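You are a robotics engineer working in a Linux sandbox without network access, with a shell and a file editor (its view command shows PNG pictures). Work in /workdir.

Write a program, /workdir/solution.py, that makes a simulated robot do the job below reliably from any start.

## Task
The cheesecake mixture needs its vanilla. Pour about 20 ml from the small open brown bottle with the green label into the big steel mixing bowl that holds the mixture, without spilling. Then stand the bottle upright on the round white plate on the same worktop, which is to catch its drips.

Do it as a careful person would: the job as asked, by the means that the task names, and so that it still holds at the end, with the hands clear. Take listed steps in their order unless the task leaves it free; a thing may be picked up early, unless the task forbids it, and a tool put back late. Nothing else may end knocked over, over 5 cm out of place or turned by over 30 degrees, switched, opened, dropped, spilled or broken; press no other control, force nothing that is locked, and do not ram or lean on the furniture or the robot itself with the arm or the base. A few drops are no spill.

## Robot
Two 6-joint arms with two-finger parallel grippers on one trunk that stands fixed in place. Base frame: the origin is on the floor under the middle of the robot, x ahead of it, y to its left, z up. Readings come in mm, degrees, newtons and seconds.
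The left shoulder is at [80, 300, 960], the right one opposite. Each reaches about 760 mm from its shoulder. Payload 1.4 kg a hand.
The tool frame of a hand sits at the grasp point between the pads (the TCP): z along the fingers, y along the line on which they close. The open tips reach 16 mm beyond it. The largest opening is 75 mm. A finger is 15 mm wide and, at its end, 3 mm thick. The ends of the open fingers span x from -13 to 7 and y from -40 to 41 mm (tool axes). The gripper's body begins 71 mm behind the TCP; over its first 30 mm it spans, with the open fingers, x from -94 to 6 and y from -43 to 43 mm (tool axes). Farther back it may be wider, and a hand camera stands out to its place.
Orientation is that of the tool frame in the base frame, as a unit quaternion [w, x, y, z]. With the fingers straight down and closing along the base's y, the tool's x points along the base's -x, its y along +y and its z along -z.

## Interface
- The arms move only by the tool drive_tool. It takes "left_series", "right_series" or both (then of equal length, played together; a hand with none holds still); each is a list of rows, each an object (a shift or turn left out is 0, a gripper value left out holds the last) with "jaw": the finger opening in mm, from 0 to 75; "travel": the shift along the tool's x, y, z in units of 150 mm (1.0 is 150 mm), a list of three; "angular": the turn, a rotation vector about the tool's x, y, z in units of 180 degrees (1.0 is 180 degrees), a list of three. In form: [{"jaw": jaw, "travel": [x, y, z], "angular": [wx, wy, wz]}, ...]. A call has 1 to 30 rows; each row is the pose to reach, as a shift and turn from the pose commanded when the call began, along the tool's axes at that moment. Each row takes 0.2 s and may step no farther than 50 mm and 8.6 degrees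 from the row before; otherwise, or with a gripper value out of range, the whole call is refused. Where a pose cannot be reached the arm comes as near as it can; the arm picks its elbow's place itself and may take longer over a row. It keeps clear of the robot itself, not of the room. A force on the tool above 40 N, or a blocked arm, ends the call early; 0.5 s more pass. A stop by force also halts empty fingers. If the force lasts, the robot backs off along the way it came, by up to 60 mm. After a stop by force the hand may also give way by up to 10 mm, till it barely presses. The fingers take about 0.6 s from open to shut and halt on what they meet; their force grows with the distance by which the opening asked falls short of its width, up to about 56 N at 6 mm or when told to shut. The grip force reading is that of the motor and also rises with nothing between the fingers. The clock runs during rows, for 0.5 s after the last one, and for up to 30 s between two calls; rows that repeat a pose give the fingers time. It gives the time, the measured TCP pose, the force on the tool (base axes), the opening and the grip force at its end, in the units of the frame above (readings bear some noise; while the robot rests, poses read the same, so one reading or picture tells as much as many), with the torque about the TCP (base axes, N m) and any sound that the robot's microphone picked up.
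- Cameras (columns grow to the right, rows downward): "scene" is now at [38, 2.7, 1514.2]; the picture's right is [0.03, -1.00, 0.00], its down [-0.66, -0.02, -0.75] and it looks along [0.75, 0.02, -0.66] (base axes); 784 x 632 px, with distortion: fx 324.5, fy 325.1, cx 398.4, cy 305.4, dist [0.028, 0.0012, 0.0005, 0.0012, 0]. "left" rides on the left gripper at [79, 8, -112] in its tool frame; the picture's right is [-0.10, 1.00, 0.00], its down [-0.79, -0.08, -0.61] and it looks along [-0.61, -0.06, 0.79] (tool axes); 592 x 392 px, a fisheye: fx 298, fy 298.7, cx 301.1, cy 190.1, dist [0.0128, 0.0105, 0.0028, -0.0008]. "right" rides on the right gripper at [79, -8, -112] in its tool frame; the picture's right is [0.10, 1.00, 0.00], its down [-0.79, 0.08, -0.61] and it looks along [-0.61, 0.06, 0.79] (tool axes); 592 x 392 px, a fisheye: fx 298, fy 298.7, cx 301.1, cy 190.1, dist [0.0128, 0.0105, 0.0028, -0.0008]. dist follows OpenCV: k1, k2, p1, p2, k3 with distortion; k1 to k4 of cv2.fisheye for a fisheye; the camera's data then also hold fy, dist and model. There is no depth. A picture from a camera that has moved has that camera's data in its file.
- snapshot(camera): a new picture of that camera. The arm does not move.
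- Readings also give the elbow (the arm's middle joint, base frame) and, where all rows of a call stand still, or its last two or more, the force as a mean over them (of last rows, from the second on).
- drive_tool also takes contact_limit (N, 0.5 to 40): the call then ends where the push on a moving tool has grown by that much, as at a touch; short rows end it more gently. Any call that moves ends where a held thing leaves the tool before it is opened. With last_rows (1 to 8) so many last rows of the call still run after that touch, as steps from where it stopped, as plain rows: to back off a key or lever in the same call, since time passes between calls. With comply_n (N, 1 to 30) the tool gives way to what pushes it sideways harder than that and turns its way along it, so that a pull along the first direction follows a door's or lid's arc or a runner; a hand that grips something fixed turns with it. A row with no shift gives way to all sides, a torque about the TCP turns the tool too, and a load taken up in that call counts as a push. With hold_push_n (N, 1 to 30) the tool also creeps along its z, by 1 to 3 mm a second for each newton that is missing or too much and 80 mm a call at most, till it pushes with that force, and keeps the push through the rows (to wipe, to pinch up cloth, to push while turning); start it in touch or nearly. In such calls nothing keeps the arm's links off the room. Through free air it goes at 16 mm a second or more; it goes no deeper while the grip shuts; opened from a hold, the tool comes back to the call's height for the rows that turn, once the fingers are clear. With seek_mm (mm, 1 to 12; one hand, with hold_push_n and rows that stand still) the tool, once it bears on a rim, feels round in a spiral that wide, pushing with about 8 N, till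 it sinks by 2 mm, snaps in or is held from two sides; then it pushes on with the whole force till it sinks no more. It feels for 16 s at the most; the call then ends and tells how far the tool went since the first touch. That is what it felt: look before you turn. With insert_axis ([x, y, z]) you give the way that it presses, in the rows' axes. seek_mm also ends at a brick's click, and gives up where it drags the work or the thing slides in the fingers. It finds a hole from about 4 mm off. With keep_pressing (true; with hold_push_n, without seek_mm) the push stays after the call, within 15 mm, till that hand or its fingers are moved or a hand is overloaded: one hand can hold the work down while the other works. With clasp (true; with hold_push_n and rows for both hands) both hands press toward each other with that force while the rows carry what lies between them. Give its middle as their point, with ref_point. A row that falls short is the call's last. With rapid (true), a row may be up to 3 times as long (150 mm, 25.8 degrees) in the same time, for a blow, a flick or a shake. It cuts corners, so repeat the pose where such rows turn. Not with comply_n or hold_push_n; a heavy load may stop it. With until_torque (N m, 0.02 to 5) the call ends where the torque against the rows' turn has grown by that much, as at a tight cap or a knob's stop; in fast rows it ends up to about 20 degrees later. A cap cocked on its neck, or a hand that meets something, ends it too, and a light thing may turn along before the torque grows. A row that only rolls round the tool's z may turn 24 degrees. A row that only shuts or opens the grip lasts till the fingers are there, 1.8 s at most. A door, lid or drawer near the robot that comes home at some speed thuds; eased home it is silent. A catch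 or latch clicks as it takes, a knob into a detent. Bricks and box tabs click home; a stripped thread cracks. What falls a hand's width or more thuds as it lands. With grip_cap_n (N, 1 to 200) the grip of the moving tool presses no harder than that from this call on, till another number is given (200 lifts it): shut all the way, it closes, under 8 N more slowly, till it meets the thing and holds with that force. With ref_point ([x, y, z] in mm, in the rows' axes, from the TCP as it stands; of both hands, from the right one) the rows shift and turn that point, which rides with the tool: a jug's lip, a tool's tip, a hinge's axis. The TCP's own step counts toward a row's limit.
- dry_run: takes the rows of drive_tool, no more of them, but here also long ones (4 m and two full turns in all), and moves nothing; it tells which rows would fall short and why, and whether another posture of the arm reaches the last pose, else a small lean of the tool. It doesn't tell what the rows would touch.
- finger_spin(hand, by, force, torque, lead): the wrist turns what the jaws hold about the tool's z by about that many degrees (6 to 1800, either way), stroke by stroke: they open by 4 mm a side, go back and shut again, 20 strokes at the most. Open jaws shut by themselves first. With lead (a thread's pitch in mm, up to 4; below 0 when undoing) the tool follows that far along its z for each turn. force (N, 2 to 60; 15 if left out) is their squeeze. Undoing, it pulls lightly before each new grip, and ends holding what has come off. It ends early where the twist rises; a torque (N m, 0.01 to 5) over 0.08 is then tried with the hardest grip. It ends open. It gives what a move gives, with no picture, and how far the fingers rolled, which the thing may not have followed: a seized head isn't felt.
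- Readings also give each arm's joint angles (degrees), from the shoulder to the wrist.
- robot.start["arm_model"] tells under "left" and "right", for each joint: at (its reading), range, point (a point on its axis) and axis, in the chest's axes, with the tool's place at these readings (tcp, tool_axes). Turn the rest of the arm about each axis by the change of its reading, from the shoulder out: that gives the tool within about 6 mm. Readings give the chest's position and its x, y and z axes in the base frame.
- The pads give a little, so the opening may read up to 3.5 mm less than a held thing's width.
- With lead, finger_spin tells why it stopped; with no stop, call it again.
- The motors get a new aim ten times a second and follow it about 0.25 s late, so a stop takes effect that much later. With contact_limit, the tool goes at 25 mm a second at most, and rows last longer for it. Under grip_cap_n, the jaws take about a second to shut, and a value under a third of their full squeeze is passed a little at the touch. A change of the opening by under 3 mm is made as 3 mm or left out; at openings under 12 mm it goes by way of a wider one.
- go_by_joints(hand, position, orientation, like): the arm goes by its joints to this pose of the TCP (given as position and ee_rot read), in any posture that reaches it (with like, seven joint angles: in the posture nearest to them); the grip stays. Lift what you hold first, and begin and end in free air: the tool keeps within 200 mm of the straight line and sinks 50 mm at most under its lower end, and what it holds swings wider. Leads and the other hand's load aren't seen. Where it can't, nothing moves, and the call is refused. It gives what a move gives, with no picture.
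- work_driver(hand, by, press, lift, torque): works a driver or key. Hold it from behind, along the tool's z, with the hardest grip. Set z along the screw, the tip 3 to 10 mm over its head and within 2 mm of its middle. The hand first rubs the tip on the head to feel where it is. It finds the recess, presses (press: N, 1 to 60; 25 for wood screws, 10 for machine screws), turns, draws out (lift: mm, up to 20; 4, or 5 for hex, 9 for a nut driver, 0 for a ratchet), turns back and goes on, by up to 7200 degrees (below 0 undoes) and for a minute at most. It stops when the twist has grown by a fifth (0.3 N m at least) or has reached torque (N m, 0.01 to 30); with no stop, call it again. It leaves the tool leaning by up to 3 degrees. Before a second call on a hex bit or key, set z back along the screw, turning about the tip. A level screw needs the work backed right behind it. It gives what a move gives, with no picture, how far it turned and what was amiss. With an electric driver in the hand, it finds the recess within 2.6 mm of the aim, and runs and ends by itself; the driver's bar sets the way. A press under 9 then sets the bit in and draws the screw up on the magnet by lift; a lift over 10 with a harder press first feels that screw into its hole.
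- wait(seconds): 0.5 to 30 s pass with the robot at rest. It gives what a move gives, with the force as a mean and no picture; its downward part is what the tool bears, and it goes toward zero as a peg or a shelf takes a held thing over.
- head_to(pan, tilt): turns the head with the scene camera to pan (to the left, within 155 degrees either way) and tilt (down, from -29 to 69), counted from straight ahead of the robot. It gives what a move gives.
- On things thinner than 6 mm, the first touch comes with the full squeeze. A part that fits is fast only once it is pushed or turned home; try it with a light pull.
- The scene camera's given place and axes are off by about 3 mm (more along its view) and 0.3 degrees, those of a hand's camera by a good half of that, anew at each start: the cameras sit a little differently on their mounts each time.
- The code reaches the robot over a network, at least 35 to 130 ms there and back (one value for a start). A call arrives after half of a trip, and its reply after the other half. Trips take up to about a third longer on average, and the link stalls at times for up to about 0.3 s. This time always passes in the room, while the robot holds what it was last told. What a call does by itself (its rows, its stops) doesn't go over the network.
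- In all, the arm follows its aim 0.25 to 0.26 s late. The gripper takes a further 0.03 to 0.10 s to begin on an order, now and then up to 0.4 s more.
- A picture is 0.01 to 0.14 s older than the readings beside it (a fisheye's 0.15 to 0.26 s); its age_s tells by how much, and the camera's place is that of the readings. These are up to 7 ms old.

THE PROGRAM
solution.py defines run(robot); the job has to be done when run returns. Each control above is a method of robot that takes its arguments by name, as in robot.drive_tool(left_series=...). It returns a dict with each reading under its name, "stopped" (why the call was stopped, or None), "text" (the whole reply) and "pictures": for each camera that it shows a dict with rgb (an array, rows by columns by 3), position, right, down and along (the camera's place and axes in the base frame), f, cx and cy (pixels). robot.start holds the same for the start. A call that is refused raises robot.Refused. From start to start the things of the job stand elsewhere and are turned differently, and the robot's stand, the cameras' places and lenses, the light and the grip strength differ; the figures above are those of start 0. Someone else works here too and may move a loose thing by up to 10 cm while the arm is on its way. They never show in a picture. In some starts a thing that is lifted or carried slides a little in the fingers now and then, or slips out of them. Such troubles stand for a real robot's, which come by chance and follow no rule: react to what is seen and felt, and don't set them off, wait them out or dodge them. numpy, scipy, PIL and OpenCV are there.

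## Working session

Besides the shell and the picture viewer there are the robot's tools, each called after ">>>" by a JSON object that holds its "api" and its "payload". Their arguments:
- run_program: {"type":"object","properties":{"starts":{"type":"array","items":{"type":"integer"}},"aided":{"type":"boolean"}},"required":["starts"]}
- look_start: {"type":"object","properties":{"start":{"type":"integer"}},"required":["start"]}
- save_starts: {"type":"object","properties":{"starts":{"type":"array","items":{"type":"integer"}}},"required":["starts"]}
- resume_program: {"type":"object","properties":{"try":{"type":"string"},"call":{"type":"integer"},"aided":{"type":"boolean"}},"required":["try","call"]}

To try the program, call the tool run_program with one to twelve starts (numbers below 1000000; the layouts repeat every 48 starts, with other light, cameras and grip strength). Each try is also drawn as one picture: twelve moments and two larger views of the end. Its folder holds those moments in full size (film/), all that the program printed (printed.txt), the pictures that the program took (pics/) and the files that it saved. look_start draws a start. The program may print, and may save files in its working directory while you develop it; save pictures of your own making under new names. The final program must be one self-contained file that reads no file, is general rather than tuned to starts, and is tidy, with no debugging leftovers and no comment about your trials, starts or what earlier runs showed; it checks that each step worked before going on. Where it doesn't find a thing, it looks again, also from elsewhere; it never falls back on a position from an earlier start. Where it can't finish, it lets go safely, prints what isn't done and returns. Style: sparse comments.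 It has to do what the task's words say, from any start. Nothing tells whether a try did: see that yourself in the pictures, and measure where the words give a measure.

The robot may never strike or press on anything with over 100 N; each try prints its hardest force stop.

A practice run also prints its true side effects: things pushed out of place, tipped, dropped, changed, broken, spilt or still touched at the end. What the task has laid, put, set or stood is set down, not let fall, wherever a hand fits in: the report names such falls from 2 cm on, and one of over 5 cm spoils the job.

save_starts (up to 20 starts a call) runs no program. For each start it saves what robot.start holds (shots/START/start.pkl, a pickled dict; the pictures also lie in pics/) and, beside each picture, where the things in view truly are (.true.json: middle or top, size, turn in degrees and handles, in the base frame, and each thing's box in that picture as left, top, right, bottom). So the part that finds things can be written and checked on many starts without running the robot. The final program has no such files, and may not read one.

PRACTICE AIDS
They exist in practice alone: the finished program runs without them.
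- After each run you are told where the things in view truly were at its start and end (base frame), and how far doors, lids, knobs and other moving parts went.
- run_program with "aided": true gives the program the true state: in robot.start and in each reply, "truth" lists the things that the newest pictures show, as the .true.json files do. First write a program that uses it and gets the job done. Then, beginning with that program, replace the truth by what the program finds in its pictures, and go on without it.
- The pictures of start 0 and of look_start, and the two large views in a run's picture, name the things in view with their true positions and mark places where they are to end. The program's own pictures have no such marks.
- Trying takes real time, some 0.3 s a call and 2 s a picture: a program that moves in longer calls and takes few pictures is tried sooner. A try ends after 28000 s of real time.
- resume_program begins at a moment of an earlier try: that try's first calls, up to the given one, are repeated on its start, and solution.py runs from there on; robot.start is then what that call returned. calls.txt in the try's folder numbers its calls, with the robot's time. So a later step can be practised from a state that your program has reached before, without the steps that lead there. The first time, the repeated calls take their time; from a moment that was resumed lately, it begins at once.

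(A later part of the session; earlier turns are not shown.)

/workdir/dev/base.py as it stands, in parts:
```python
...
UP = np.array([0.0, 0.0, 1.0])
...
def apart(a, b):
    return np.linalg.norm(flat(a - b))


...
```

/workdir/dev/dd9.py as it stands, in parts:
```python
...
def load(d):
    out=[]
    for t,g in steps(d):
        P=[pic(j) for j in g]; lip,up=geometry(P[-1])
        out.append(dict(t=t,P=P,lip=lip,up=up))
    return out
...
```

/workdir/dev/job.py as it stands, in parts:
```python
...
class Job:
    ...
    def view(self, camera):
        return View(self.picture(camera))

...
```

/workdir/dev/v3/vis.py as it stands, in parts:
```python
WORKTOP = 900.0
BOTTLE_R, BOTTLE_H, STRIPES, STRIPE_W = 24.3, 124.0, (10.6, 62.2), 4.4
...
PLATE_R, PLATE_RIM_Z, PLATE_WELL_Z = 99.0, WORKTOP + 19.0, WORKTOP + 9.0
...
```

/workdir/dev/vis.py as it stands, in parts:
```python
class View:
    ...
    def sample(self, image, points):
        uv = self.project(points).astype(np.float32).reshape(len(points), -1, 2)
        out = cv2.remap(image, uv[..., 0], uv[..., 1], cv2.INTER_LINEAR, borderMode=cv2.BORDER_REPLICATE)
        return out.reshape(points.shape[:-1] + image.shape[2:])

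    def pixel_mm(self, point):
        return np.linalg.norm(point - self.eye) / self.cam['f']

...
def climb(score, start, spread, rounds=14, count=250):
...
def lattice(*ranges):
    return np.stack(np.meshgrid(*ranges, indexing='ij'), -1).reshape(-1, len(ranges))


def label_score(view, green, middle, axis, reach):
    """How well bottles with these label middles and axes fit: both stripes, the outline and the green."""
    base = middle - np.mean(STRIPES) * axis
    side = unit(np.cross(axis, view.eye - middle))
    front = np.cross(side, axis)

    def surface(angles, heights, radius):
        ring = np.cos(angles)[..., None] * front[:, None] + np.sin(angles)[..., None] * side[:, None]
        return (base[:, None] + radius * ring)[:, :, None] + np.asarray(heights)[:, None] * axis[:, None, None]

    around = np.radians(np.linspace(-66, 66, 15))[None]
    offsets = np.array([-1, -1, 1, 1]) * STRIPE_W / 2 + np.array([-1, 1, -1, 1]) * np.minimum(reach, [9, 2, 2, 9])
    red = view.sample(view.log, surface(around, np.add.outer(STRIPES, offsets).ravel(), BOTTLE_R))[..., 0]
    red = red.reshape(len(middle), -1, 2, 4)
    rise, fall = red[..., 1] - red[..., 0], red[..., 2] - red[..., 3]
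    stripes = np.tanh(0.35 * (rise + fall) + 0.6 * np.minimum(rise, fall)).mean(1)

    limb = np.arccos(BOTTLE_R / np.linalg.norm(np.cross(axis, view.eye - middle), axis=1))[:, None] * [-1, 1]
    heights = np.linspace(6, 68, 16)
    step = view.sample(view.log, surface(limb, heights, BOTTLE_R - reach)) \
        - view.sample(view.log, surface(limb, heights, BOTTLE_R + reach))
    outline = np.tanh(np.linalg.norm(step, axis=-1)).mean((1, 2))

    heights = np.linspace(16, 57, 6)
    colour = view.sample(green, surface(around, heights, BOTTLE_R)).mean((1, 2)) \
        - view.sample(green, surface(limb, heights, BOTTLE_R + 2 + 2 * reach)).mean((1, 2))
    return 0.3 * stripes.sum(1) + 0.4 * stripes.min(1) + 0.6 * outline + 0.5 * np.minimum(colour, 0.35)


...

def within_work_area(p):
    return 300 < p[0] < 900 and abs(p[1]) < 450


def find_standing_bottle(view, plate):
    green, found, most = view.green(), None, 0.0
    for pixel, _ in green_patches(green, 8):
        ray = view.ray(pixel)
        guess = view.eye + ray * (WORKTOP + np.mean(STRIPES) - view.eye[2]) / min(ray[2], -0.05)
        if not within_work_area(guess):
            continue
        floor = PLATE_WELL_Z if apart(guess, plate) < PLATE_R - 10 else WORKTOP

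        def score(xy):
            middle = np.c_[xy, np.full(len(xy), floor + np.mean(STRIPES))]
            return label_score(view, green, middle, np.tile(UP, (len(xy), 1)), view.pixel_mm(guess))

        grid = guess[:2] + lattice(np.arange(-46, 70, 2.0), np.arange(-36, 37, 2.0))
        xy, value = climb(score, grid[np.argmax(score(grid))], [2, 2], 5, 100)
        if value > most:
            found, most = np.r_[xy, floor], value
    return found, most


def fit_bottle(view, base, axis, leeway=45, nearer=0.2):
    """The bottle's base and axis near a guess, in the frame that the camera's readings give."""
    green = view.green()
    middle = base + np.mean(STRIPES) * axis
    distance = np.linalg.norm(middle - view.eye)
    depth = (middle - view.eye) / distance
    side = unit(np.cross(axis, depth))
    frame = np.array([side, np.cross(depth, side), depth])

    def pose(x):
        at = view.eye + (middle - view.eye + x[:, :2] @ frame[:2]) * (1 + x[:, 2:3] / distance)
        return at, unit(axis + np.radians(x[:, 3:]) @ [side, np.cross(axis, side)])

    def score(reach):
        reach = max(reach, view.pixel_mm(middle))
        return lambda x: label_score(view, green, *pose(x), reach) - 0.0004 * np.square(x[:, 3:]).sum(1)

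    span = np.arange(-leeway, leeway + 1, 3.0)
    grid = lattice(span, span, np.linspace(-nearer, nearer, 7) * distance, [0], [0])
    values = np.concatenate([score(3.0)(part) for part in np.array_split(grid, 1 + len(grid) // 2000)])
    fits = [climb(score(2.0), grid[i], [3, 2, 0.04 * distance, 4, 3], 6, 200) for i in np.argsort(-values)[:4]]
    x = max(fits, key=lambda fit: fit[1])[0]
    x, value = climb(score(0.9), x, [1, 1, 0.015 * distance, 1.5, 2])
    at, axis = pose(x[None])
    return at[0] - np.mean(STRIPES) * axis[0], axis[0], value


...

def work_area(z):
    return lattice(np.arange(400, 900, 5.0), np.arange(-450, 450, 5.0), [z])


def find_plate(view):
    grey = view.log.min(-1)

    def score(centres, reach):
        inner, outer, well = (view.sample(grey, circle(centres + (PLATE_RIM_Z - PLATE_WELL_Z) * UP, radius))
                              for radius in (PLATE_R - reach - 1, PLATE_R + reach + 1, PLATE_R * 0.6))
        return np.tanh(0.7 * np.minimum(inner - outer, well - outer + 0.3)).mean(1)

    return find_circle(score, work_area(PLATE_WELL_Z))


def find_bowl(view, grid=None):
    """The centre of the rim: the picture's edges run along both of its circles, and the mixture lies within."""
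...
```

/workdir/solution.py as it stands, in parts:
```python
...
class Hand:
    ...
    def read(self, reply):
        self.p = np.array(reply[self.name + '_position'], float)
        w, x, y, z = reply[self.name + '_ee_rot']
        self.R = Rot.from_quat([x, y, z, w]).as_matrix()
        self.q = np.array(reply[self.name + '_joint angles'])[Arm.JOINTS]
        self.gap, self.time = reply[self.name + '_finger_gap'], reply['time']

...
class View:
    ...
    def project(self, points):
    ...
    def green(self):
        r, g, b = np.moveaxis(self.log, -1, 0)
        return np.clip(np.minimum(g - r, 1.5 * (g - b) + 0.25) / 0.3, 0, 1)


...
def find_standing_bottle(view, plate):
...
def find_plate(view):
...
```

>>> {"api": "run_program", "payload": {"starts": [121,122,123,124,125,126,127,128,129,130]}}

```text
start 121: the program ran to its end; ended at 167 s after 307 calls; force stops 0; side effects: none; picture: runs/029_start121/film.png
truly, at the start (base frame, mm): vanilla extract bottle middle [472.0, -96.0, 962.0], turned -10.0 degrees; steel mixing bowl middle [649.0, 231.0, 973.0], turned -45.0 degrees; side plate middle [629.0, -218.0, 910.0], turned 160.0 degrees; mixer speed switch middle [368.0, 355.0, 1014.0], slid to -0.0 (shut 0.0, open 21.0); hand mixer middle [428.0, 326.0, 1002.0], turned -26.0 degrees; beater middle [528.0, 258.0, 1057.0], turned 64.0 degrees; beater middle [543.0, 291.0, 1057.0], turned 64.0 degrees; front left ring key middle [643.0, 127.0, 903.0], slid to -0.0 (shut 0.0, open 2.0); back left ring key middle [661.0, 108.0, 903.0], slid to -0.0 (shut 0.0, open 2.0); right pan cupboard door middle [391.0, 286.0, 509.0], turned to 0.0 degrees (shut 0.0, open 92.0); top baking drawer middle [764.0, -205.0, 756.0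], slid to 0.0 (shut 0.0, open 380.0); bamboo chopping board middle [607.0, 507.0, 911.0], turned -47.0 degrees; front right ring key middle [680.0, 90.0, 903.0], slid to -0.0 (shut 0.0, open 2.0); black bottle cap middle [785.0, -148.0, 908.0], turned -45.0 degrees; dessert glass middle [378.0, 653.0, 941.0], turned -45.0 degrees; strawberry middle [582.0, 554.0, 941.0], turned -25.0 degrees
truly, at the end (base frame, mm): vanilla extract bottle middle [633.0, -213.0, 968.0], turned -17.0 degrees; steel mixing bowl middle [649.0, 231.0, 973.0], turned -45.0 degrees; side plate middle [629.0, -218.0, 910.0], turned 160.0 degrees; mixer speed switch middle [368.0, 355.0, 1014.0], slid to -0.0 (shut 0.0, open 21.0); hand mixer middle [428.0, 326.0, 1002.0], turned -26.0 degrees; beater middle [528.0, 258.0, 1057.0], turned 64.0 degrees; beater middle [543.0, 291.0, 1057.0], turned 64.0 degrees; front left ring key middle [643.0, 127.0, 903.0], slid to -0.0 (shut 0.0, open 2.0); bamboo chopping board middle [607.0, 507.0, 911.0], turned -47.0 degrees; dessert glass middle [378.0, 653.0, 941.0], turned -45.0 degrees; back left ring key middle [661.0, 108.0, 903.0], slid to -0.0 (shut 0.0, open 2.0); strawberry middle [582.0, 554.0, 941.0], turned -25.0 degrees; front right ring key middle [680.0, 90.0, 903.0], slid to -0.0 (shut 0.0, open 2.0)
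truly, parts that move: mixer speed switch slides from 0 (shut) to 21 (open) mm: -0 at the start, -0 to -0 on the way, -0 at the end; front left ring key slides from 0 (shut) to 2 (open) mm: -0 at the start, -0 to -0 on the way, -0 at the end; back left ring key slides from 0 (shut) to 2 (open) mm: -0 at the start, -0 to -0 on the way, -0 at the end; right pan cupboard door turns from 0 (shut) to 92 (open) degrees: 0 at the start, 0 to 0 on the way, 0 at the end; top baking drawer slides from 0 (shut) to 380 (open) mm: 0 at the start, 0 to 0 on the way, 0 at the end; front right ring key slides from 0 (shut) to 2 (open) mm: -0 at the start, -0 to -0 on the way, -0 at the end; back right ring key slides from 0 (shut) to 2 (open) mm: -0 at the start, -0 to -0 on the way, -0 at the end; hob minus key slides from 0 (shut) to 2 (open) mm: -0 at the start, -0 to -0 on the way, -0 at the end
the bottle slid down to its neck; trying again
The vanilla is poured and the bottle stands on the plate.

start 122: the program ran to its end; ended at 154 s after 318 calls; force stops 0; side effects: none; picture: runs/029_start122/film.png
truly, at the start (base frame, mm): vanilla extract bottle middle [559.0, 16.0, 962.0], turned -86.0 degrees; steel mixing bowl middle [685.0, 266.0, 973.0], turned -45.0 degrees; side plate middle [685.0, -224.0, 910.0], turned 128.0 degrees; hand mixer middle [463.0, 361.0, 1002.0], turned -26.0 degrees; beater middle [563.0, 294.0, 1057.0], turned 64.0 degrees; beater middle [579.0, 326.0, 1057.0], turned 64.0 degrees; front left ring key middle [678.0, 162.0, 903.0], slid to -0.0 (shut 0.0, open 2.0); back left ring key middle [697.0, 144.0, 903.0], slid to -0.0 (shut 0.0, open 2.0); front right ring key middle [715.0, 125.0, 903.0], slid to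 -0.0 (shut 0.0, open 2.0); back right ring key middle [733.0, 107.0, 903.0], slid to -0.0 (shut 0.0, open 2.0); right pan cupboard door middle [427.0, 321.0, 509.0], turned to 0.0 degrees (shut 0.0, open 92.0); hob minus key middle [759.0, 81.0, 903.0], slid to -0.0 (shut 0.0, open 2.0); bamboo chopping board middle [642.0, 542.0, 911.0], turned -47.0 degrees; hob plus key middle [779.0, 61.0, 903.0], slid to -0.0 (shut 0.0, open 2.0); strawberry middle [617.0, 589.0, 941.0], turned -25.0 degrees; top baking drawer middle [799.0, -170.0, 756.0], slid to 0.0 (shut 0.0, open 380.0)
truly, at the end (base frame, mm): vanilla extract bottle middle [691.0, -229.0, 968.0], turned -109.0 degrees; steel mixing bowl middle [685.0, 266.0, 973.0], turned -45.0 degrees; side plate middle [685.0, -224.0, 910.0], turned 128.0 degrees; mixer speed switch middle [403.0, 390.0, 1014.0], slid to -0.0 (shut 0.0, open 21.0); beater eject button middle [409.0, 387.0, 1062.0], slid to -0.0 (shut 0.0, open 5.0); hand mixer middle [463.0, 361.0, 1002.0], turned -26.0 degrees; beater middle [563.0, 294.0, 1057.0], turned 64.0 degrees; beater middle [579.0, 326.0, 1057.0], turned 64.0 degrees; front left ring key middle [678.0, 162.0, 903.0], slid to -0.0 (shut 0.0, open 2.0); back left ring key middle [697.0, 144.0, 903.0], slid to -0.0 (shut 0.0, open 2.0); front right ring key middle [715.0, 125.0, 903.0], slid to -0.0 (shut 0.0, open 2.0); dessert glass middle [414.0, 688.0, 941.0], turned -45.0 degrees
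truly, parts that move: front left ring key slides from 0 (shut) to 2 (open) mm: -0 at the start, -0 to -0 on the way, -0 at the end; back left ring key slides from 0 (shut) to 2 (open) mm: -0 at the start, -0 to -0 on the way, -0 at the end; front right ring key slides from 0 (shut) to 2 (open) mm: -0 at the start, -0 to -0 on the way, -0 at the end; back right ring key slides from 0 (shut) to 2 (open) mm: -0 at the start, -0 to -0 on the way, -0 at the end; right pan cupboard door turns from 0 (shut) to 92 (open) degrees: 0 at the start, 0 to 0 on the way, 0 at the end; hob minus key slides from 0 (shut) to 2 (open) mm: -0 at the start, -0 to -0 on the way, -0 at the end; hob plus key slides from 0 (shut) to 2 (open) mm: -0 at the start, -0 to -0 on the way, -0 at the end; top baking drawer slides from 0 (shut) to 380 (open) mm: 0 at the start, 0 to 0 on the way, 0 at the end
The vanilla is poured and the bottle stands on the plate.

start 123: the program ran to its end; ended at 160 s after 380 calls; force stops 0; side effects: none; picture: runs/029_start123/film.png
truly, at the start (base frame, mm): vanilla extract bottle middle [612.0, 69.0, 962.0], turned -39.0 degrees; steel mixing bowl middle [720.0, 302.0, 973.0], turned -45.0 degrees; side plate middle [691.0, -121.0, 910.0], turned -32.0 degrees; mixer speed switch middle [438.0, 425.0, 1014.0], slid to -0.0 (shut 0.0, open 21.0); hand mixer middle [498.0, 397.0, 1002.0], turned -26.0 degrees; beater middle [599.0, 329.0, 1057.0], turned 64.0 degrees; beater middle [614.0, 361.0, 1057.0], turned 64.0 degrees; right pan cupboard door middle [462.0, 357.0, 509.0], turned to 0.0 degrees (shut 0.0, open 92.0); front left ring key middle [713.0, 197.0, 903.0], slid to -0.0 (shut 0.0, open 2.0); back left ring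 key middle [732.0, 179.0, 903.0], slid to -0.0 (shut 0.0, open 2.0); dessert glass middle [449.0, 723.0, 941.0], turned -45.0 degrees
truly, at the end (base frame, mm): vanilla extract bottle middle [683.0, -118.0, 968.0], turned -85.0 degrees; steel mixing bowl middle [720.0, 302.0, 973.0], turned -45.0 degrees; side plate middle [691.0, -121.0, 910.0], turned -32.0 degrees; mixer speed switch middle [438.0, 425.0, 1014.0], slid to -0.0 (shut 0.0, open 21.0); beater eject button middle [444.0, 423.0, 1062.0], slid to -0.0 (shut 0.0, open 5.0); hand mixer middle [498.0, 397.0, 1002.0], turned -26.0 degrees; beater middle [599.0, 329.0, 1057.0], turned 64.0 degrees; beater middle [614.0, 361.0, 1057.0], turned 64.0 degrees; front left ring key middle [713.0, 197.0, 903.0], slid to -0.0 (shut 0.0, open 2.0); back left ring key middle [732.0, 179.0, 903.0], slid to -0.0 (shut 0.0, open 2.0)
truly, parts that move: mixer speed switch slides from 0 (shut) to 21 (open) mm: -0 at the start, -0 to -0 on the way, -0 at the end; right pan cupboard door turns from 0 (shut) to 92 (open) degrees: 0 at the start, 0 to 0 on the way, 0 at the end; front left ring key slides from 0 (shut) to 2 (open) mm: -0 at the start, -0 to -0 on the way, -0 at the end; back left ring key slides from 0 (shut) to 2 (open) mm: -0 at the start, -0 to -0 on the way, -0 at the end; front right ring key slides from 0 (shut) to 2 (open) mm: -0 at the start, -0 to -0 on the way, -0 at the end; back right ring key slides from 0 (shut) to 2 (open) mm: -0 at the start, -0 to -0 on the way, -0 at the end; hob minus key slides from 0 (shut) to 2 (open) mm: -0 at the start, -0 to -0 on the way, -0 at the end; hob plus key slides from 0 (shut) to 2 (open) mm: -0 at the start, -0 to -0 on the way, -0 at the end
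The vanilla is poured and the bottle stands on the plate.

start 124: the program ran to its end; ended at 156 s after 378 calls; force stops 0; side effects: none; picture: runs/029_start124/film.png
truly, at the start (base frame, mm): vanilla extract bottle middle [540.0, 17.0, 962.0], turned -160.0 degrees; steel mixing bowl middle [685.0, 266.0, 973.0], turned -45.0 degrees; side plate middle [620.0, -176.0, 910.0], turned 145.0 degrees; hand mixer middle [463.0, 361.0, 1002.0], turned -26.0 degrees; beater middle [563.0, 294.0, 1057.0], turned 64.0 degrees; beater middle [579.0, 326.0, 1057.0], turned 64.0 degrees; front left ring key middle [678.0, 162.0, 903.0], slid to -0.0 (shut 0.0, open 2.0); back left ring key middle [697.0, 144.0, 903.0], slid to -0.0 (shut 0.0, open 2.0); front right ring key middle [715.0, 125.0, 903.0], slid to -0.0 (shut 0.0, open 2.0); back right ring key middle [733.0, 107.0, 903.0], slid to -0.0 (shut 0.0, open 2.0); right pan cupboard door middle [427.0, 321.0, 509.0], turned to 0.0 degrees (shut 0.0, open 92.0); bamboo chopping board middle [642.0, 542.0, 911.0], turned -47.0 degrees; hob plus key middle [779.0, 61.0, 903.0], slid to -0.0 (shut 0.0, open 2.0); strawberry middle [617.0, 589.0, 941.0], turned -25.0 degrees; top baking drawer middle [799.0, -170.0, 756.0], slid to 0.0 (shut 0.0, open 380.0)
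truly, at the end (base frame, mm): vanilla extract bottle middle [623.0, -166.0, 968.0], turned 178.0 degrees; steel mixing bowl middle [685.0, 266.0, 973.0], turned -45.0 degrees; side plate middle [620.0, -176.0, 910.0], turned 145.0 degrees; mixer speed switch middle [403.0, 390.0, 1014.0], slid to -0.0 (shut 0.0, open 21.0); beater eject button middle [409.0, 387.0, 1062.0], slid to -0.0 (shut 0.0, open 5.0); hand mixer middle [463.0, 361.0, 1002.0], turned -26.0 degrees; beater middle [563.0, 294.0, 1057.0], turned 64.0 degrees; beater middle [579.0, 326.0, 1057.0], turned 64.0 degrees; front left ring key middle [678.0, 162.0, 903.0], slid to -0.0 (shut 0.0, open 2.0); back left ring key middle [697.0, 144.0, 903.0], slid to -0.0 (shut 0.0, open 2.0); dessert glass middle [414.0, 688.0, 941.0], turned -45.0 degrees; front right ring key middle [715.0, 125.0, 903.0], slid to -0.0 (shut 0.0, open 2.0); bamboo chopping board middle [642.0, 542.0, 911.0], turned -47.0 degrees
truly, parts that move: front left ring key slides from 0 (shut) to 2 (open) mm: -0 at the start, -0 to -0 on the way, -0 at the end; back left ring key slides from 0 (shut) to 2 (open) mm: -0 at the start, -0 to -0 on the way, -0 at the end; front right ring key slides from 0 (shut) to 2 (open) mm: -0 at the start, -0 to -0 on the way, -0 at the end; back right ring key slides from 0 (shut) to 2 (open) mm: -0 at the start, -0 to -0 on the way, -0 at the end; right pan cupboard door turns from 0 (shut) to 92 (open) degrees: 0 at the start, 0 to 0 on the way, 0 at the end; hob plus key slides from 0 (shut) to 2 (open) mm: -0 at the start, -0 to -0 on the way, -0 at the end; top baking drawer slides from 0 (shut) to 380 (open) mm: 0 at the start, 0 to 0 on the way, 0 at the end; hob minus key slides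 from 0 (shut) to 2 (open) mm: -0 at the start, -0 to -0 on the way, -0 at the end
the bottle slid down to its neck; trying again
The vanilla is poured and the bottle stands on the plate.

start 125: the program ran to its end; ended at 155 s after 335 calls; force stops 0; side effects: none; picture: runs/029_start125/film.png
truly, at the start (base frame, mm): vanilla extract bottle middle [522.0, 13.0, 962.0], turned 161.0 degrees; steel mixing bowl middle [685.0, 266.0, 973.0], turned -45.0 degrees; side plate middle [684.0, -174.0, 910.0], turned 37.0 degrees; hand mixer middle [463.0, 361.0, 1002.0], turned -26.0 degrees; beater middle [563.0, 294.0, 1057.0], turned 64.0 degrees; beater middle [579.0, 326.0, 1057.0], turned 64.0 degrees; front left ring key middle [678.0, 162.0, 903.0], slid to -0.0 (shut 0.0, open 2.0); back left ring key middle [697.0, 144.0, 903.0], slid to -0.0 (shut 0.0, open 2.0); front right ring key middle [715.0, 125.0, 903.0], slid to -0.0 (shut 0.0, open 2.0); back right ring key middle [733.0, 107.0, 903.0], slid to -0.0 (shut 0.0, open 2.0); right pan cupboard door middle [427.0, 321.0, 509.0], turned to 0.0 degrees (shut 0.0, open 92.0); hob minus key middle [759.0, 81.0, 903.0], slid to -0.0 (shut 0.0, open 2.0); bamboo chopping board middle [642.0, 542.0, 911.0], turned -47.0 degrees; hob plus key middle [779.0, 61.0, 903.0], slid to -0.0 (shut 0.0, open 2.0); strawberry middle [617.0, 589.0, 941.0], turned -25.0 degrees; top baking drawer middle [799.0, -170.0, 756.0], slid to 0.0 (shut 0.0, open 380.0)
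truly, at the end (base frame, mm): vanilla extract bottle middle [690.0, -173.0, 968.0], turned 143.0 degrees; steel mixing bowl middle [685.0, 266.0, 973.0], turned -45.0 degrees; side plate middle [684.0, -174.0, 910.0], turned 37.0 degrees; mixer speed switch middle [403.0, 390.0, 1014.0], slid to -0.0 (shut 0.0, open 21.0); hand mixer middle [463.0, 361.0, 1002.0], turned -26.0 degrees; beater middle [563.0, 294.0, 1057.0], turned 64.0 degrees; beater middle [579.0, 326.0, 1057.0], turned 64.0 degrees; front left ring key middle [678.0, 162.0, 903.0], slid to -0.0 (shut 0.0, open 2.0); back left ring key middle [697.0, 144.0, 903.0], slid to -0.0 (shut 0.0, open 2.0); dessert glass middle [414.0, 688.0, 941.0], turned -45.0 degrees; bamboo chopping board middle [642.0, 542.0, 911.0], turned -47.0 degrees; front right ring key middle [715.0, 125.0, 903.0], slid to -0.0 (shut 0.0, open 2.0)
truly, parts that move: front left ring key slides from 0 (shut) to 2 (open) mm: -0 at the start, -0 to -0 on the way, -0 at the end; back left ring key slides from 0 (shut) to 2 (open) mm: -0 at the start, -0 to -0 on the way, -0 at the end; front right ring key slides from 0 (shut) to 2 (open) mm: -0 at the start, -0 to -0 on the way, -0 at the end; back right ring key slides from 0 (shut) to 2 (open) mm: -0 at the start, -0 to -0 on the way, -0 at the end; right pan cupboard door turns from 0 (shut) to 92 (open) degrees: 0 at the start, 0 to 0 on the way, 0 at the end; hob minus key slides from 0 (shut) to 2 (open) mm: -0 at the start, -0 to -0 on the way, -0 at the end; hob plus key slides from 0 (shut) to 2 (open) mm: -0 at the start, -0 to -0 on the way, -0 at the end; top baking drawer slides from 0 (shut) to 380 (open) mm: 0 at the start, 0 to 0 on the way, 0 at the end
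The vanilla is poured and the bottle stands on the plate.

start 126: the program ran to its end; ended at 223 s after 351 calls; force stops 0; side effects: none; picture: runs/029_start126/film.png
truly, at the start (base frame, mm): vanilla extract bottle middle [561.0, -4.0, 962.0], turned -117.0 degrees; steel mixing bowl middle [685.0, 266.0, 973.0], turned -45.0 degrees; side plate middle [712.0, -237.0, 910.0], turned -136.0 degrees; hand mixer middle [463.0, 361.0, 1002.0], turned -26.0 degrees; beater middle [563.0, 294.0, 1057.0], turned 64.0 degrees; beater middle [579.0, 326.0, 1057.0], turned 64.0 degrees; right pan cupboard door middle [427.0, 321.0, 509.0], turned to 0.0 degrees (shut 0.0, open 92.0); bamboo chopping board middle [642.0, 542.0, 911.0], turned -47.0 degrees; strawberry middle [617.0, 589.0, 941.0], turned -25.0 degrees; top baking drawer middle [799.0, -170.0, 756.0], slid to 0.0 (shut 0.0, open 380.0)
truly, at the end (base frame, mm): vanilla extract bottle middle [715.0, -227.0, 968.0], turned -140.0 degrees; steel mixing bowl middle [685.0, 266.0, 973.0], turned -45.0 degrees; side plate middle [712.0, -237.0, 910.0], turned -136.0 degrees; mixer speed switch middle [403.0, 390.0, 1014.0], slid to -0.0 (shut 0.0, open 21.0); hand mixer middle [463.0, 361.0, 1002.0], turned -26.0 degrees; beater middle [563.0, 294.0, 1057.0], turned 64.0 degrees; beater middle [579.0, 326.0, 1057.0], turned 64.0 degrees; front left ring key middle [678.0, 162.0, 903.0], slid to -0.0 (shut 0.0, open 2.0); back left ring key middle [697.0, 144.0, 903.0], slid to -0.0 (shut 0.0, open 2.0); dessert glass middle [414.0, 688.0, 941.0], turned -45.0 degrees; front right ring key middle [715.0, 125.0, 903.0], slid to -0.0 (shut 0.0, open 2.0); bamboo chopping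 board middle [642.0, 542.0, 911.0], turned -47.0 degrees
truly, parts that move: right pan cupboard door turns from 0 (shut) to 92 (open) degrees: 0 at the start, 0 to 0 on the way, 0 at the end; top baking drawer slides from 0 (shut) to 380 (open) mm: 0 at the start, 0 to 0 on the way, 0 at the end; front left ring key slides from 0 (shut) to 2 (open) mm: -0 at the start, -0 to -0 on the way, -0 at the end; back left ring key slides from 0 (shut) to 2 (open) mm: -0 at the start, -0 to -0 on the way, -0 at the end; front right ring key slides from 0 (shut) to 2 (open) mm: -0 at the start, -0 to -0 on the way, -0 at the end; back right ring key slides from 0 (shut) to 2 (open) mm: -0 at the start, -0 to -0 on the way, -0 at the end; hob minus key slides from 0 (shut) to 2 (open) mm: -0 at the start, -0 to -0 on the way, -0 at the end; hob plus key slides from 0 (shut) to 2 (open) mm: -0 at the start, -0 to -0 on the way, -0 at the end
the plate is not seen under the bottle; trying again
The vanilla is poured and the bottle stands on the plate.

start 127: the program ran to its end; ended at 157 s after 266 calls; force stops 0; side effects: none; picture: runs/029_start127/film.png
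truly, at the start (base frame, mm): vanilla extract bottle middle [552.0, 126.0, 962.0], turned -99.0 degrees; steel mixing bowl middle [685.0, 266.0, 973.0], turned -45.0 degrees; side plate middle [692.0, -227.0, 910.0], turned 114.0 degrees; hand mixer middle [463.0, 361.0, 1002.0], turned -26.0 degrees; beater middle [563.0, 294.0, 1057.0], turned 64.0 degrees; beater middle [579.0, 326.0, 1057.0], turned 64.0 degrees; back left ring key middle [697.0, 144.0, 903.0], slid to -0.0 (shut 0.0, open 2.0); front right ring key middle [715.0, 125.0, 903.0], slid to -0.0 (shut 0.0, open 2.0); back right ring key middle [733.0, 107.0, 903.0], slid to -0.0 (shut 0.0, open 2.0); right pan cupboard door middle [427.0, 321.0, 509.0], turned to 0.0 degrees (shut 0.0, open 92.0); hob minus key middle [759.0, 81.0, 903.0], slid to -0.0 (shut 0.0, open 2.0); bamboo chopping board middle [642.0, 542.0, 911.0], turned -47.0 degrees; hob plus key middle [779.0, 61.0, 903.0], slid to -0.0 (shut 0.0, open 2.0); strawberry middle [617.0, 589.0, 941.0], turned -25.0 degrees; top baking drawer middle [799.0, -170.0, 756.0], slid to 0.0 (shut 0.0, open 380.0)
truly, at the end (base frame, mm): vanilla extract bottle middle [692.0, -217.0, 968.0], turned -159.0 degrees; steel mixing bowl middle [685.0, 266.0, 973.0], turned -45.0 degrees; side plate middle [692.0, -227.0, 910.0], turned 114.0 degrees; mixer speed switch middle [403.0, 390.0, 1014.0], slid to -0.0 (shut 0.0, open 21.0); beater eject button middle [409.0, 387.0, 1062.0], slid to -0.0 (shut 0.0, open 5.0); hand mixer middle [463.0, 361.0, 1002.0], turned -26.0 degrees; beater middle [563.0, 294.0, 1057.0], turned 64.0 degrees; beater middle [579.0, 326.0, 1057.0], turned 64.0 degrees; front left ring key middle [678.0, 162.0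, 903.0], slid to -0.0 (shut 0.0, open 2.0); back left ring key middle [697.0, 144.0, 903.0], slid to -0.0 (shut 0.0, open 2.0); front right ring key middle [715.0, 125.0, 903.0], slid to -0.0 (shut 0.0, open 2.0); dessert glass middle [414.0, 688.0, 941.0], turned -45.0 degrees
truly, parts that move: back left ring key slides from 0 (shut) to 2 (open) mm: -0 at the start, -0 to -0 on the way, -0 at the end; front right ring key slides from 0 (shut) to 2 (open) mm: -0 at the start, -0 to -0 on the way, -0 at the end; back right ring key slides from 0 (shut) to 2 (open) mm: -0 at the start, -0 to -0 on the way, -0 at the end; right pan cupboard door turns from 0 (shut) to 92 (open) degrees: 0 at the start, 0 to 0 on the way, 0 at the end; hob minus key slides from 0 (shut) to 2 (open) mm: -0 at the start, -0 to -0 on the way, -0 at the end; hob plus key slides from 0 (shut) to 2 (open) mm: -0 at the start, -0 to -0 on the way, -0 at the end; top baking drawer slides from 0 (shut) to 380 (open) mm: 0 at the start, 0 to 0 on the way, 0 at the end; hob power key slides from 0 (shut) to 2 (open) mm: -0 at the start, -0 to -0 on the way, -0 at the end
the bottle slid down to its neck; trying again
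The vanilla is poured and the bottle stands on the plate.

start 128: the program ran to its end; ended at 147 s after 277 calls; force stops 0; side effects: none; picture: runs/029_start128/film.png
truly, at the start (base frame, mm): vanilla extract bottle middle [543.0, 25.0, 962.0], turned 85.0 degrees; steel mixing bowl middle [649.0, 302.0, 973.0], turned -45.0 degrees; side plate middle [645.0, -177.0, 910.0], turned -108.0 degrees; hand mixer middle [428.0, 397.0, 1002.0], turned -26.0 degrees; beater middle [528.0, 329.0, 1057.0], turned 64.0 degrees; beater middle [543.0, 361.0, 1057.0], turned 64.0 degrees; front left ring key middle [643.0, 197.0, 903.0], slid to -0.0 (shut 0.0, open 2.0); back left ring key middle [661.0, 179.0, 903.0], slid to -0.0 (shut 0.0, open 2.0); right pan cupboard door middle [391.0, 357.0, 509.0], turned to 0.0 degrees (shut 0.0, open 92.0); front right ring key middle [680.0, 161.0, 903.0], slid to -0.0 (shut 0.0, open 2.0); bamboo chopping board middle [607.0, 577.0, 911.0], turned -47.0 degrees; top baking drawer middle [764.0, -134.0, 756.0], slid to 0.0 (shut 0.0, open 380.0); back right ring key middle [698.0, 142.0, 903.0], slid to -0.0 (shut 0.0, open 2.0); strawberry middle [582.0, 624.0, 941.0], turned -25.0 degrees; black bottle cap middle [785.0, -78.0, 908.0], turned -45.0 degrees
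truly, at the end (base frame, mm): vanilla extract bottle middle [648.0, -169.0, 968.0], turned 62.0 degrees; steel mixing bowl middle [649.0, 302.0, 973.0], turned -45.0 degrees; side plate middle [645.0, -177.0, 910.0], turned -108.0 degrees; hand mixer middle [428.0, 397.0, 1002.0], turned -26.0 degrees; beater middle [528.0, 329.0, 1057.0], turned 64.0 degrees; beater middle [543.0, 361.0, 1057.0], turned 64.0 degrees; front left ring key middle [643.0, 197.0, 903.0], slid to -0.0 (shut 0.0, open 2.0); back left ring key middle [661.0, 179.0, 903.0], slid to -0.0 (shut 0.0, open 2.0); front right ring key middle [680.0, 161.0, 903.0], slid to -0.0 (shut 0.0, open 2.0); back right ring key middle [698.0, 142.0, 903.0], slid to -0.0 (shut 0.0, open 2.0); bamboo chopping board middle [607.0, 577.0, 911.0], turned -47.0 degrees
truly, parts that move: front left ring key slides from 0 (shut) to 2 (open) mm: -0 at the start, -0 to -0 on the way, -0 at the end; back left ring key slides from 0 (shut) to 2 (open) mm: -0 at the start, -0 to -0 on the way, -0 at the end; right pan cupboard door turns from 0 (shut) to 92 (open) degrees: 0 at the start, 0 to 0 on the way, 0 at the end; front right ring key slides from 0 (shut) to 2 (open) mm: -0 at the start, -0 to -0 on the way, -0 at the end; top baking drawer slides from 0 (shut) to 380 (open) mm: 0 at the start, 0 to 0 on the way, 0 at the end; back right ring key slides from 0 (shut) to 2 (open) mm: -0 at the start, -0 to -0 on the way, -0 at the end; hob minus key slides from 0 (shut) to 2 (open) mm: -0 at the start, -0 to -0 on the way, -0 at the end; hob plus key slides from 0 (shut) to 2 (open) mm: -0 at the start, -0 to -0 on the way, -0 at the end
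The vanilla is poured and the bottle stands on the plate.

start 129: the program ran to its end; ended at 174 s after 357 calls; force stops 0; side effects: none; picture: runs/029_start129/film.png
truly, at the start (base frame, mm): vanilla extract bottle middle [616.0, 52.0, 962.0], turned 71.0 degrees; steel mixing bowl middle [720.0, 302.0, 973.0], turned -45.0 degrees; side plate middle [685.0, -156.0, 910.0], turned -116.0 degrees; mixer speed switch middle [438.0, 425.0, 1014.0], slid to -0.0 (shut 0.0, open 21.0); hand mixer middle [498.0, 397.0, 1002.0], turned -26.0 degrees; beater eject button middle [444.0, 423.0, 1062.0], slid to -0.0 (shut 0.0, open 5.0); beater middle [599.0, 329.0, 1057.0], turned 64.0 degrees; beater middle [614.0, 361.0, 1057.0], turned 64.0 degrees; right pan cupboard door middle [462.0, 357.0, 509.0], turned to 0.0 degrees (shut 0.0, open 92.0); front left ring key middle [713.0, 197.0, 903.0], slid to -0.0 (shut 0.0, open 2.0); back left ring key middle [732.0, 179.0, 903.0], slid to -0.0 (shut 0.0, open 2.0); dessert glass middle [449.0, 723.0, 941.0], turned -45.0 degrees
truly, at the end (base frame, mm): vanilla extract bottle middle [696.0, -160.0, 968.0], turned 62.0 degrees; steel mixing bowl middle [720.0, 302.0, 973.0], turned -45.0 degrees; side plate middle [685.0, -156.0, 910.0], turned -116.0 degrees; mixer speed switch middle [438.0, 425.0, 1014.0], slid to -0.0 (shut 0.0, open 21.0); beater eject button middle [444.0, 423.0, 1062.0], slid to -0.0 (shut 0.0, open 5.0); hand mixer middle [498.0, 397.0, 1002.0], turned -26.0 degrees; beater middle [599.0, 329.0, 1057.0], turned 64.0 degrees; beater middle [614.0, 361.0, 1057.0], turned 64.0 degrees; front left ring key middle [713.0, 197.0, 903.0], slid to -0.0 (shut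 0.0, open 2.0); back left ring key middle [732.0, 179.0, 903.0], slid to -0.0 (shut 0.0, open 2.0)
truly, parts that move: mixer speed switch slides from 0 (shut) to 21 (open) mm: -0 at the start, -0 to -0 on the way, -0 at the end; beater eject button slides from 0 (shut) to 5 (open) mm: -0 at the start, -0 to -0 on the way, -0 at the end; right pan cupboard door turns from 0 (shut) to 92 (open) degrees: 0 at the start, 0 to 0 on the way, 0 at the end; front left ring key slides from 0 (shut) to 2 (open) mm: -0 at the start, -0 to -0 on the way, -0 at the end; back left ring key slides from 0 (shut) to 2 (open) mm: -0 at the start, -0 to -0 on the way, -0 at the end; front right ring key slides from 0 (shut) to 2 (open) mm: -0 at the start, -0 to -0 on the way, -0 at the end; back right ring key slides from 0 (shut) to 2 (open) mm: -0 at the start, -0 to -0 on the way, -0 at the end; hob minus key slides from 0 (shut) to 2 (open) mm: -0 at the start, -0 to -0 on the way, -0 at the end
the bottle slid down to its neck; trying again
The vanilla is poured and the bottle stands on the plate.

start 130: the program ran to its end; ended at 174 s after 353 calls; force stops 0; side effects: none; picture: runs/029_start130/film.png
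truly, at the start (base frame, mm): vanilla extract bottle middle [557.0, 7.0, 962.0], turned -74.0 degrees; steel mixing bowl middle [685.0, 266.0, 973.0], turned -45.0 degrees; side plate middle [679.0, -113.0, 910.0], turned -45.0 degrees; hand mixer middle [463.0, 361.0, 1002.0], turned -26.0 degrees; beater middle [563.0, 294.0, 1057.0], turned 64.0 degrees; beater middle [579.0, 326.0, 1057.0], turned 64.0 degrees; front left ring key middle [678.0, 162.0, 903.0], slid to -0.0 (shut 0.0, open 2.0); right pan cupboard door middle [427.0, 321.0, 509.0], turned to 0.0 degrees (shut 0.0, open 92.0); bamboo chopping board middle [642.0, 542.0, 911.0], turned -47.0 degrees; strawberry middle [617.0, 589.0, 941.0], turned -25.0 degrees; top baking drawer middle [799.0, -170.0, 756.0], slid to 0.0 (shut 0.0, open 380.0)
truly, at the end (base frame, mm): vanilla extract bottle middle [677.0, -103.0, 968.0], turned -88.0 degrees; steel mixing bowl middle [685.0, 266.0, 973.0], turned -45.0 degrees; side plate middle [679.0, -113.0, 910.0], turned -45.0 degrees; mixer speed switch middle [403.0, 390.0, 1014.0], slid to -0.0 (shut 0.0, open 21.0); beater eject button middle [409.0, 387.0, 1062.0], slid to -0.0 (shut 0.0, open 5.0); hand mixer middle [463.0, 361.0, 1002.0], turned -26.0 degrees; beater middle [563.0, 294.0, 1057.0], turned 64.0 degrees; beater middle [579.0, 326.0, 1057.0], turned 64.0 degrees; front left ring key middle [678.0, 162.0, 903.0], slid to -0.0 (shut 0.0, open 2.0); back left ring key middle [697.0, 144.0, 903.0], slid to -0.0 (shut 0.0, open 2.0); dessert glass middle [414.0, 688.0, 941.0], turned -45.0 degrees; front right ring key middle [715.0, 125.0, 903.0], slid to -0.0 (shut 0.0, open 2.0); bamboo chopping board middle [642.0, 542.0, 911.0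], turned -47.0 degrees
truly, parts that move: front left ring key slides from 0 (shut) to 2 (open) mm: -0 at the start, -0 to -0 on the way, -0 at the end; right pan cupboard door turns from 0 (shut) to 92 (open) degrees: 0 at the start, 0 to 0 on the way, 0 at the end; top baking drawer slides from 0 (shut) to 380 (open) mm: 0 at the start, 0 to 0 on the way, 0 at the end; back left ring key slides from 0 (shut) to 2 (open) mm: -0 at the start, -0 to -0 on the way, -0 at the end; front right ring key slides from 0 (shut) to 2 (open) mm: -0 at the start, -0 to -0 on the way, -0 at the end; back right ring key slides from 0 (shut) to 2 (open) mm: -0 at the start, -0 to -0 on the way, -0 at the end; hob minus key slides from 0 (shut) to 2 (open) mm: -0 at the start, -0 to -0 on the way, -0 at the end; hob plus key slides from 0 (shut) to 2 (open) mm: -0 at the start, -0 to -0 on the way, -0 at the end
Not done: the bottle is not standing on the plate, because the bottle is not seen standing.
```

```bash
cd /workdir; tail -22 runs/029_start130/calls.txt | tr '\n' ';'; ls runs/029_start130/pics | grep png | tail -8; python3 - <<'EOF'
import cv2,numpy as np,json,glob
G={}; exec(open('/workdir/solution.py').read(),G); globals().update(G)
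tiles=[]
for f in sorted(glob.glob('/workdir/runs/029_start130/pics/*.png'))[-7:]:
    im=cv2.imread(f); cam=json.load(open(f[:-3]+'json')); cam=cam.get('camera',cam); cam['rgb']=im[...,::-1].copy(); v=View(cam)
    if 'scene' in f:
        p,s=find_plate(v); b,sb=find_standing_bottle(v,p); print(f[-14:],p.round(),round(s,2),b,sb)
        u=v.project(np.array([677,-103,950.])).astype(int); c=im[u[1]-40:u[1]+40,u[0]-40:u[0]+40]; g=(v.green()[u[1]-40:u[1]+40,u[0]-40:u[0]+40]*255).astype(np.uint8)
        tiles.append(cv2.resize(np.vstack([c,np.dstack([g]*3)]),None,fx=2.5,fy=2.5,interpolation=cv2.INTER_NEAREST))
cv2.imwrite('/tmp/t.png',np.hstack(tiles))
EOF
```

```text
332 153.3 s snapshot;333 154.6 s drive_tool;334 155.4 s drive_tool;335 156.2 s drive_tool;336 157.1 s drive_tool;337 157.9 s drive_tool;338 158.8 s drive_tool;339 159.6 s drive_tool;340 160.4 s drive_tool;341 161.8 s drive_tool;342 163.3 s drive_tool;343 165.1 s drive_tool;344 167.7 s drive_tool;345 167.8 s snapshot;346 169.7 s head_to;347 169.8 s snapshot;348 171.1 s head_to;349 171.2 s snapshot;350 172.7 s head_to;351 172.8 s snapshot;352 174.2 s head_to;353 174.3 s snapshot;352_right.png
354_right.png
355_scene.png
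369_scene.png
371_scene.png
373_scene.png
375_scene.png
377_scene.png
/355_scene.png [ 679. -106.  909.] 0.46 None 0.0
/369_scene.png [ 680. -107.  909.] 0.49 None 0.0
/371_scene.png [ 680. -107.  909.] 0.47 None 0.0
/373_scene.png [ 680. -107.  909.] 0.49 None 0.0
/375_scene.png [ 683. -106.  909.] 0.46 None 0.0
/377_scene.png [ 680. -107.  909.] 0.47 None 0.0
```

View /tmp/t.png

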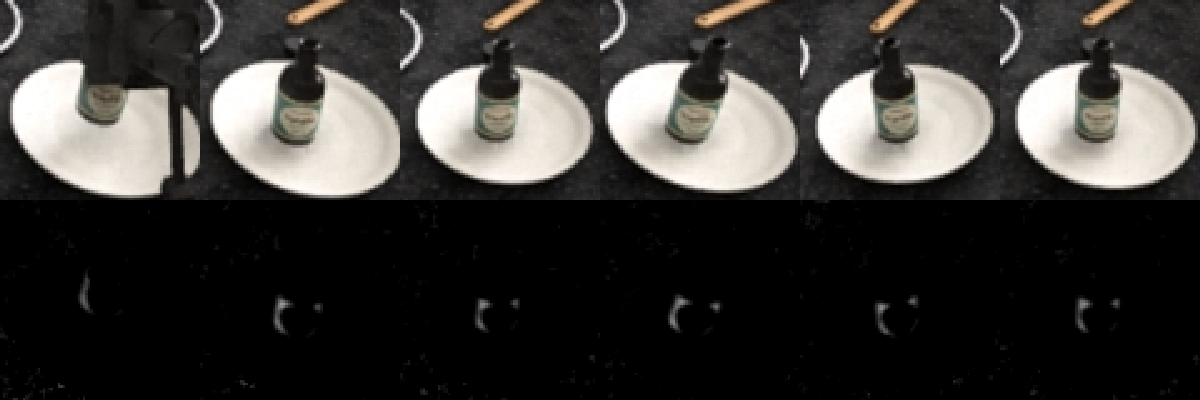

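```bash
cd /workdir && cat > dev/tf.py <<'EOF'
import sys,time,os,glob,json; sys.path.insert(0,'dev')
exec(open('dev/base.py').read()); exec(open('dev/vis.py').read())
def pic(f):
    cam=json.load(open(f[:-3]+'json')); cam=cam.get('camera',cam); cam['rgb']=cv2.imread(f)[...,::-1].copy(); return cam
items=[]
for s in sorted(int(x) for x in os.listdir('shots')):
    f=f'shots/{s}/pics/000_scene.png'; T={x['name']:x['centre'] for x in json.load(open(f[:-3]+'true.json'))['things']}
    items.append((f's{s}',pic(f),np.array(T['vanilla extract bottle'],float)))
ends={'029_start121':(633,-213),'029_start122':(691,-229),'029_start123':(683,-118),'029_start124':(623,-166),'029_start125':(690,-173),'029_start126':(715,-227),'029_start127':(692,-217),'029_start128':(648,-169),'029_start129':(696,-160),'029_start130':(677,-103),'027_start19':(581,-79),'028_start19':(592,-83),'027_start0':(719,-163)}
for r,e in ends.items(): items.append((r,pic(sorted(glob.glob(f'runs/{r}/pics/*scene.png'))[-1]),np.array([*e,968.])))
def degrade(cam,k):
    c=dict(cam); im=cam['rgb'].astype(np.float32)
    if k:
        im=cv2.GaussianBlur(im,(0,0),0.6); g=im.mean(-1,keepdims=True); im=g+0.8*(im-g); im=im*([1.08,1,0.92] if k==1 else [0.92,1.03,1.05])+np.random.default_rng(0).normal(0,2,im.shape)
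    c['rgb']=np.clip(im,0,255).astype(np.uint8); return c
from multiprocessing import Pool
def one(a):
    (n,cam,t),k=a; cv2.setNumThreads(1); v=View(degrade(cam,k)); p,sp=find_plate(v); w,sw=find_bowl(v); t0=time.process_time(); b,sb=find_standing_bottle(v,p)
    return n,k,999 if b is None else round(apart(b,t)),round(float(sb),2),round(float(sp),2),round(float(sw),2),time.process_time()-t0
with Pool(6) as P: R=P.map(one,[(i,k) for k in (0,1,2) for i in items])
for k in (0,1,2):
    r=[x for x in R if x[1]==k]; ok=[x for x in r if x[2]<22]
    print(k,'found',len(ok),'of',len(r),'low scores',sorted(x[3] for x in ok)[:6],'plate',sorted(x[4] for x in r)[:4],'bowl',sorted(x[5] for x in r)[:3],'t',round(np.mean([x[6] for x in r]),2),'MISS',[x[:1]+x[2:4] for x in r if x[2]>=22][:8])
EOF
nproc; python3 dev/tf.py
```

```text
2
0 found 68 of 69 low scores [0.52, 0.56, 0.6, 0.62, 0.62, 0.63] plate [0.47, 0.5, 0.51, 0.52] bowl [0.57, 0.58, 0.58] t 0.07 MISS [('029_start130', 999, 0.0)]
1 found 59 of 69 low scores [0.45, 0.49, 0.5, 0.5, 0.5, 0.54] plate [0.44, 0.47, 0.47, 0.48] bowl [0.6, 0.61, 0.61] t 0.06 MISS [('029_start121', 999, 0.0), ('029_start122', 999, 0.0), ('029_start123', 999, 0.0), ('029_start125', 999, 0.0), ('029_start126', 999, 0.0), ('029_start128', 999, 0.0), ('029_start130', 999, 0.0), ('027_start19', 999, 0.0)]
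2 found 68 of 69 low scores [0.44, 0.44, 0.46, 0.46, 0.48, 0.48] plate [0.44, 0.47, 0.47, 0.5] bowl [0.53, 0.53, 0.54] t 0.11 MISS [('029_start130', 999, 0.0)]
```

```bash
cd /workdir && python3 - <<'EOF'
v=open('dev/vis.py').read()
old=v[v.index("def within_work_area("):v.index("def fit_bottle(")]
new='''def find_standing_bottle(view, plate):
    """Try the bottle's outline and label at the greenest places of the work area."""
    green, places = view.green(), work_area(WORKTOP + np.mean(STRIPES))
    greenness = view.sample(cv2.GaussianBlur(green, (0, 0), 1.5), places[:, None])[:, 0]
    found, most = None, 0.0
    for _ in range(6):
        guess = places[np.argmax(greenness)]
        greenness[np.linalg.norm(places - guess, axis=1) < 45] = -1
        floor = PLATE_WELL_Z if apart(guess, plate) < PLATE_R - 10 else WORKTOP

        def score(xy):
            middle = np.c_[xy, np.full(len(xy), floor + np.mean(STRIPES))]
            return label_score(view, green, middle, np.tile(UP, (len(xy), 1)), view.pixel_mm(guess))

        grid = guess[:2] + lattice(np.arange(-50, 70, 2.0), np.arange(-40, 41, 2.0))
        xy, value = climb(score, grid[np.argmax(score(grid))], [2, 2], 5, 100)
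        if value > most:
            found, most = np.r_[xy, floor], value
    return found, most


'''
v=v.replace(old,new)
# work_area is needed by the bottle finder as well
wa=v[v.index("def work_area("):v.index("def find_plate(")]
v=v.replace(wa,'').replace("def label_score(",wa+"def label_score(")
open('dev/vis.py','w').write(v)
EOF
sed -i 's/Pool(6)/Pool(2)/' dev/tf.py; time python3 dev/tf.py
```

```text
0 found 69 of 69 low scores [0.51, 0.52, 0.56, 0.6, 0.62, 0.62] plate [0.47, 0.5, 0.51, 0.52] bowl [0.57, 0.58, 0.58] t 0.36 MISS []
1 found 65 of 69 low scores [0.45, 0.45, 0.49, 0.5, 0.5, 0.51] plate [0.44, 0.47, 0.47, 0.48] bowl [0.6, 0.61, 0.61] t 0.36 MISS [('029_start130', 436, 0.42), ('027_start19', 385, 0.47), ('028_start19', 408, 0.43), ('027_start0', 525, 0.54)]
2 found 66 of 69 low scores [0.44, 0.46, 0.46, 0.48, 0.5, 0.51] plate [0.44, 0.47, 0.47, 0.5] bowl [0.53, 0.53, 0.54] t 0.37 MISS [('029_start126', 615, 0.5), ('029_start130', 500, 0.52), ('027_start19', 385, 0.46)]
real	2m2.843s
user	3m21.859s
sys	0m39.062s
```

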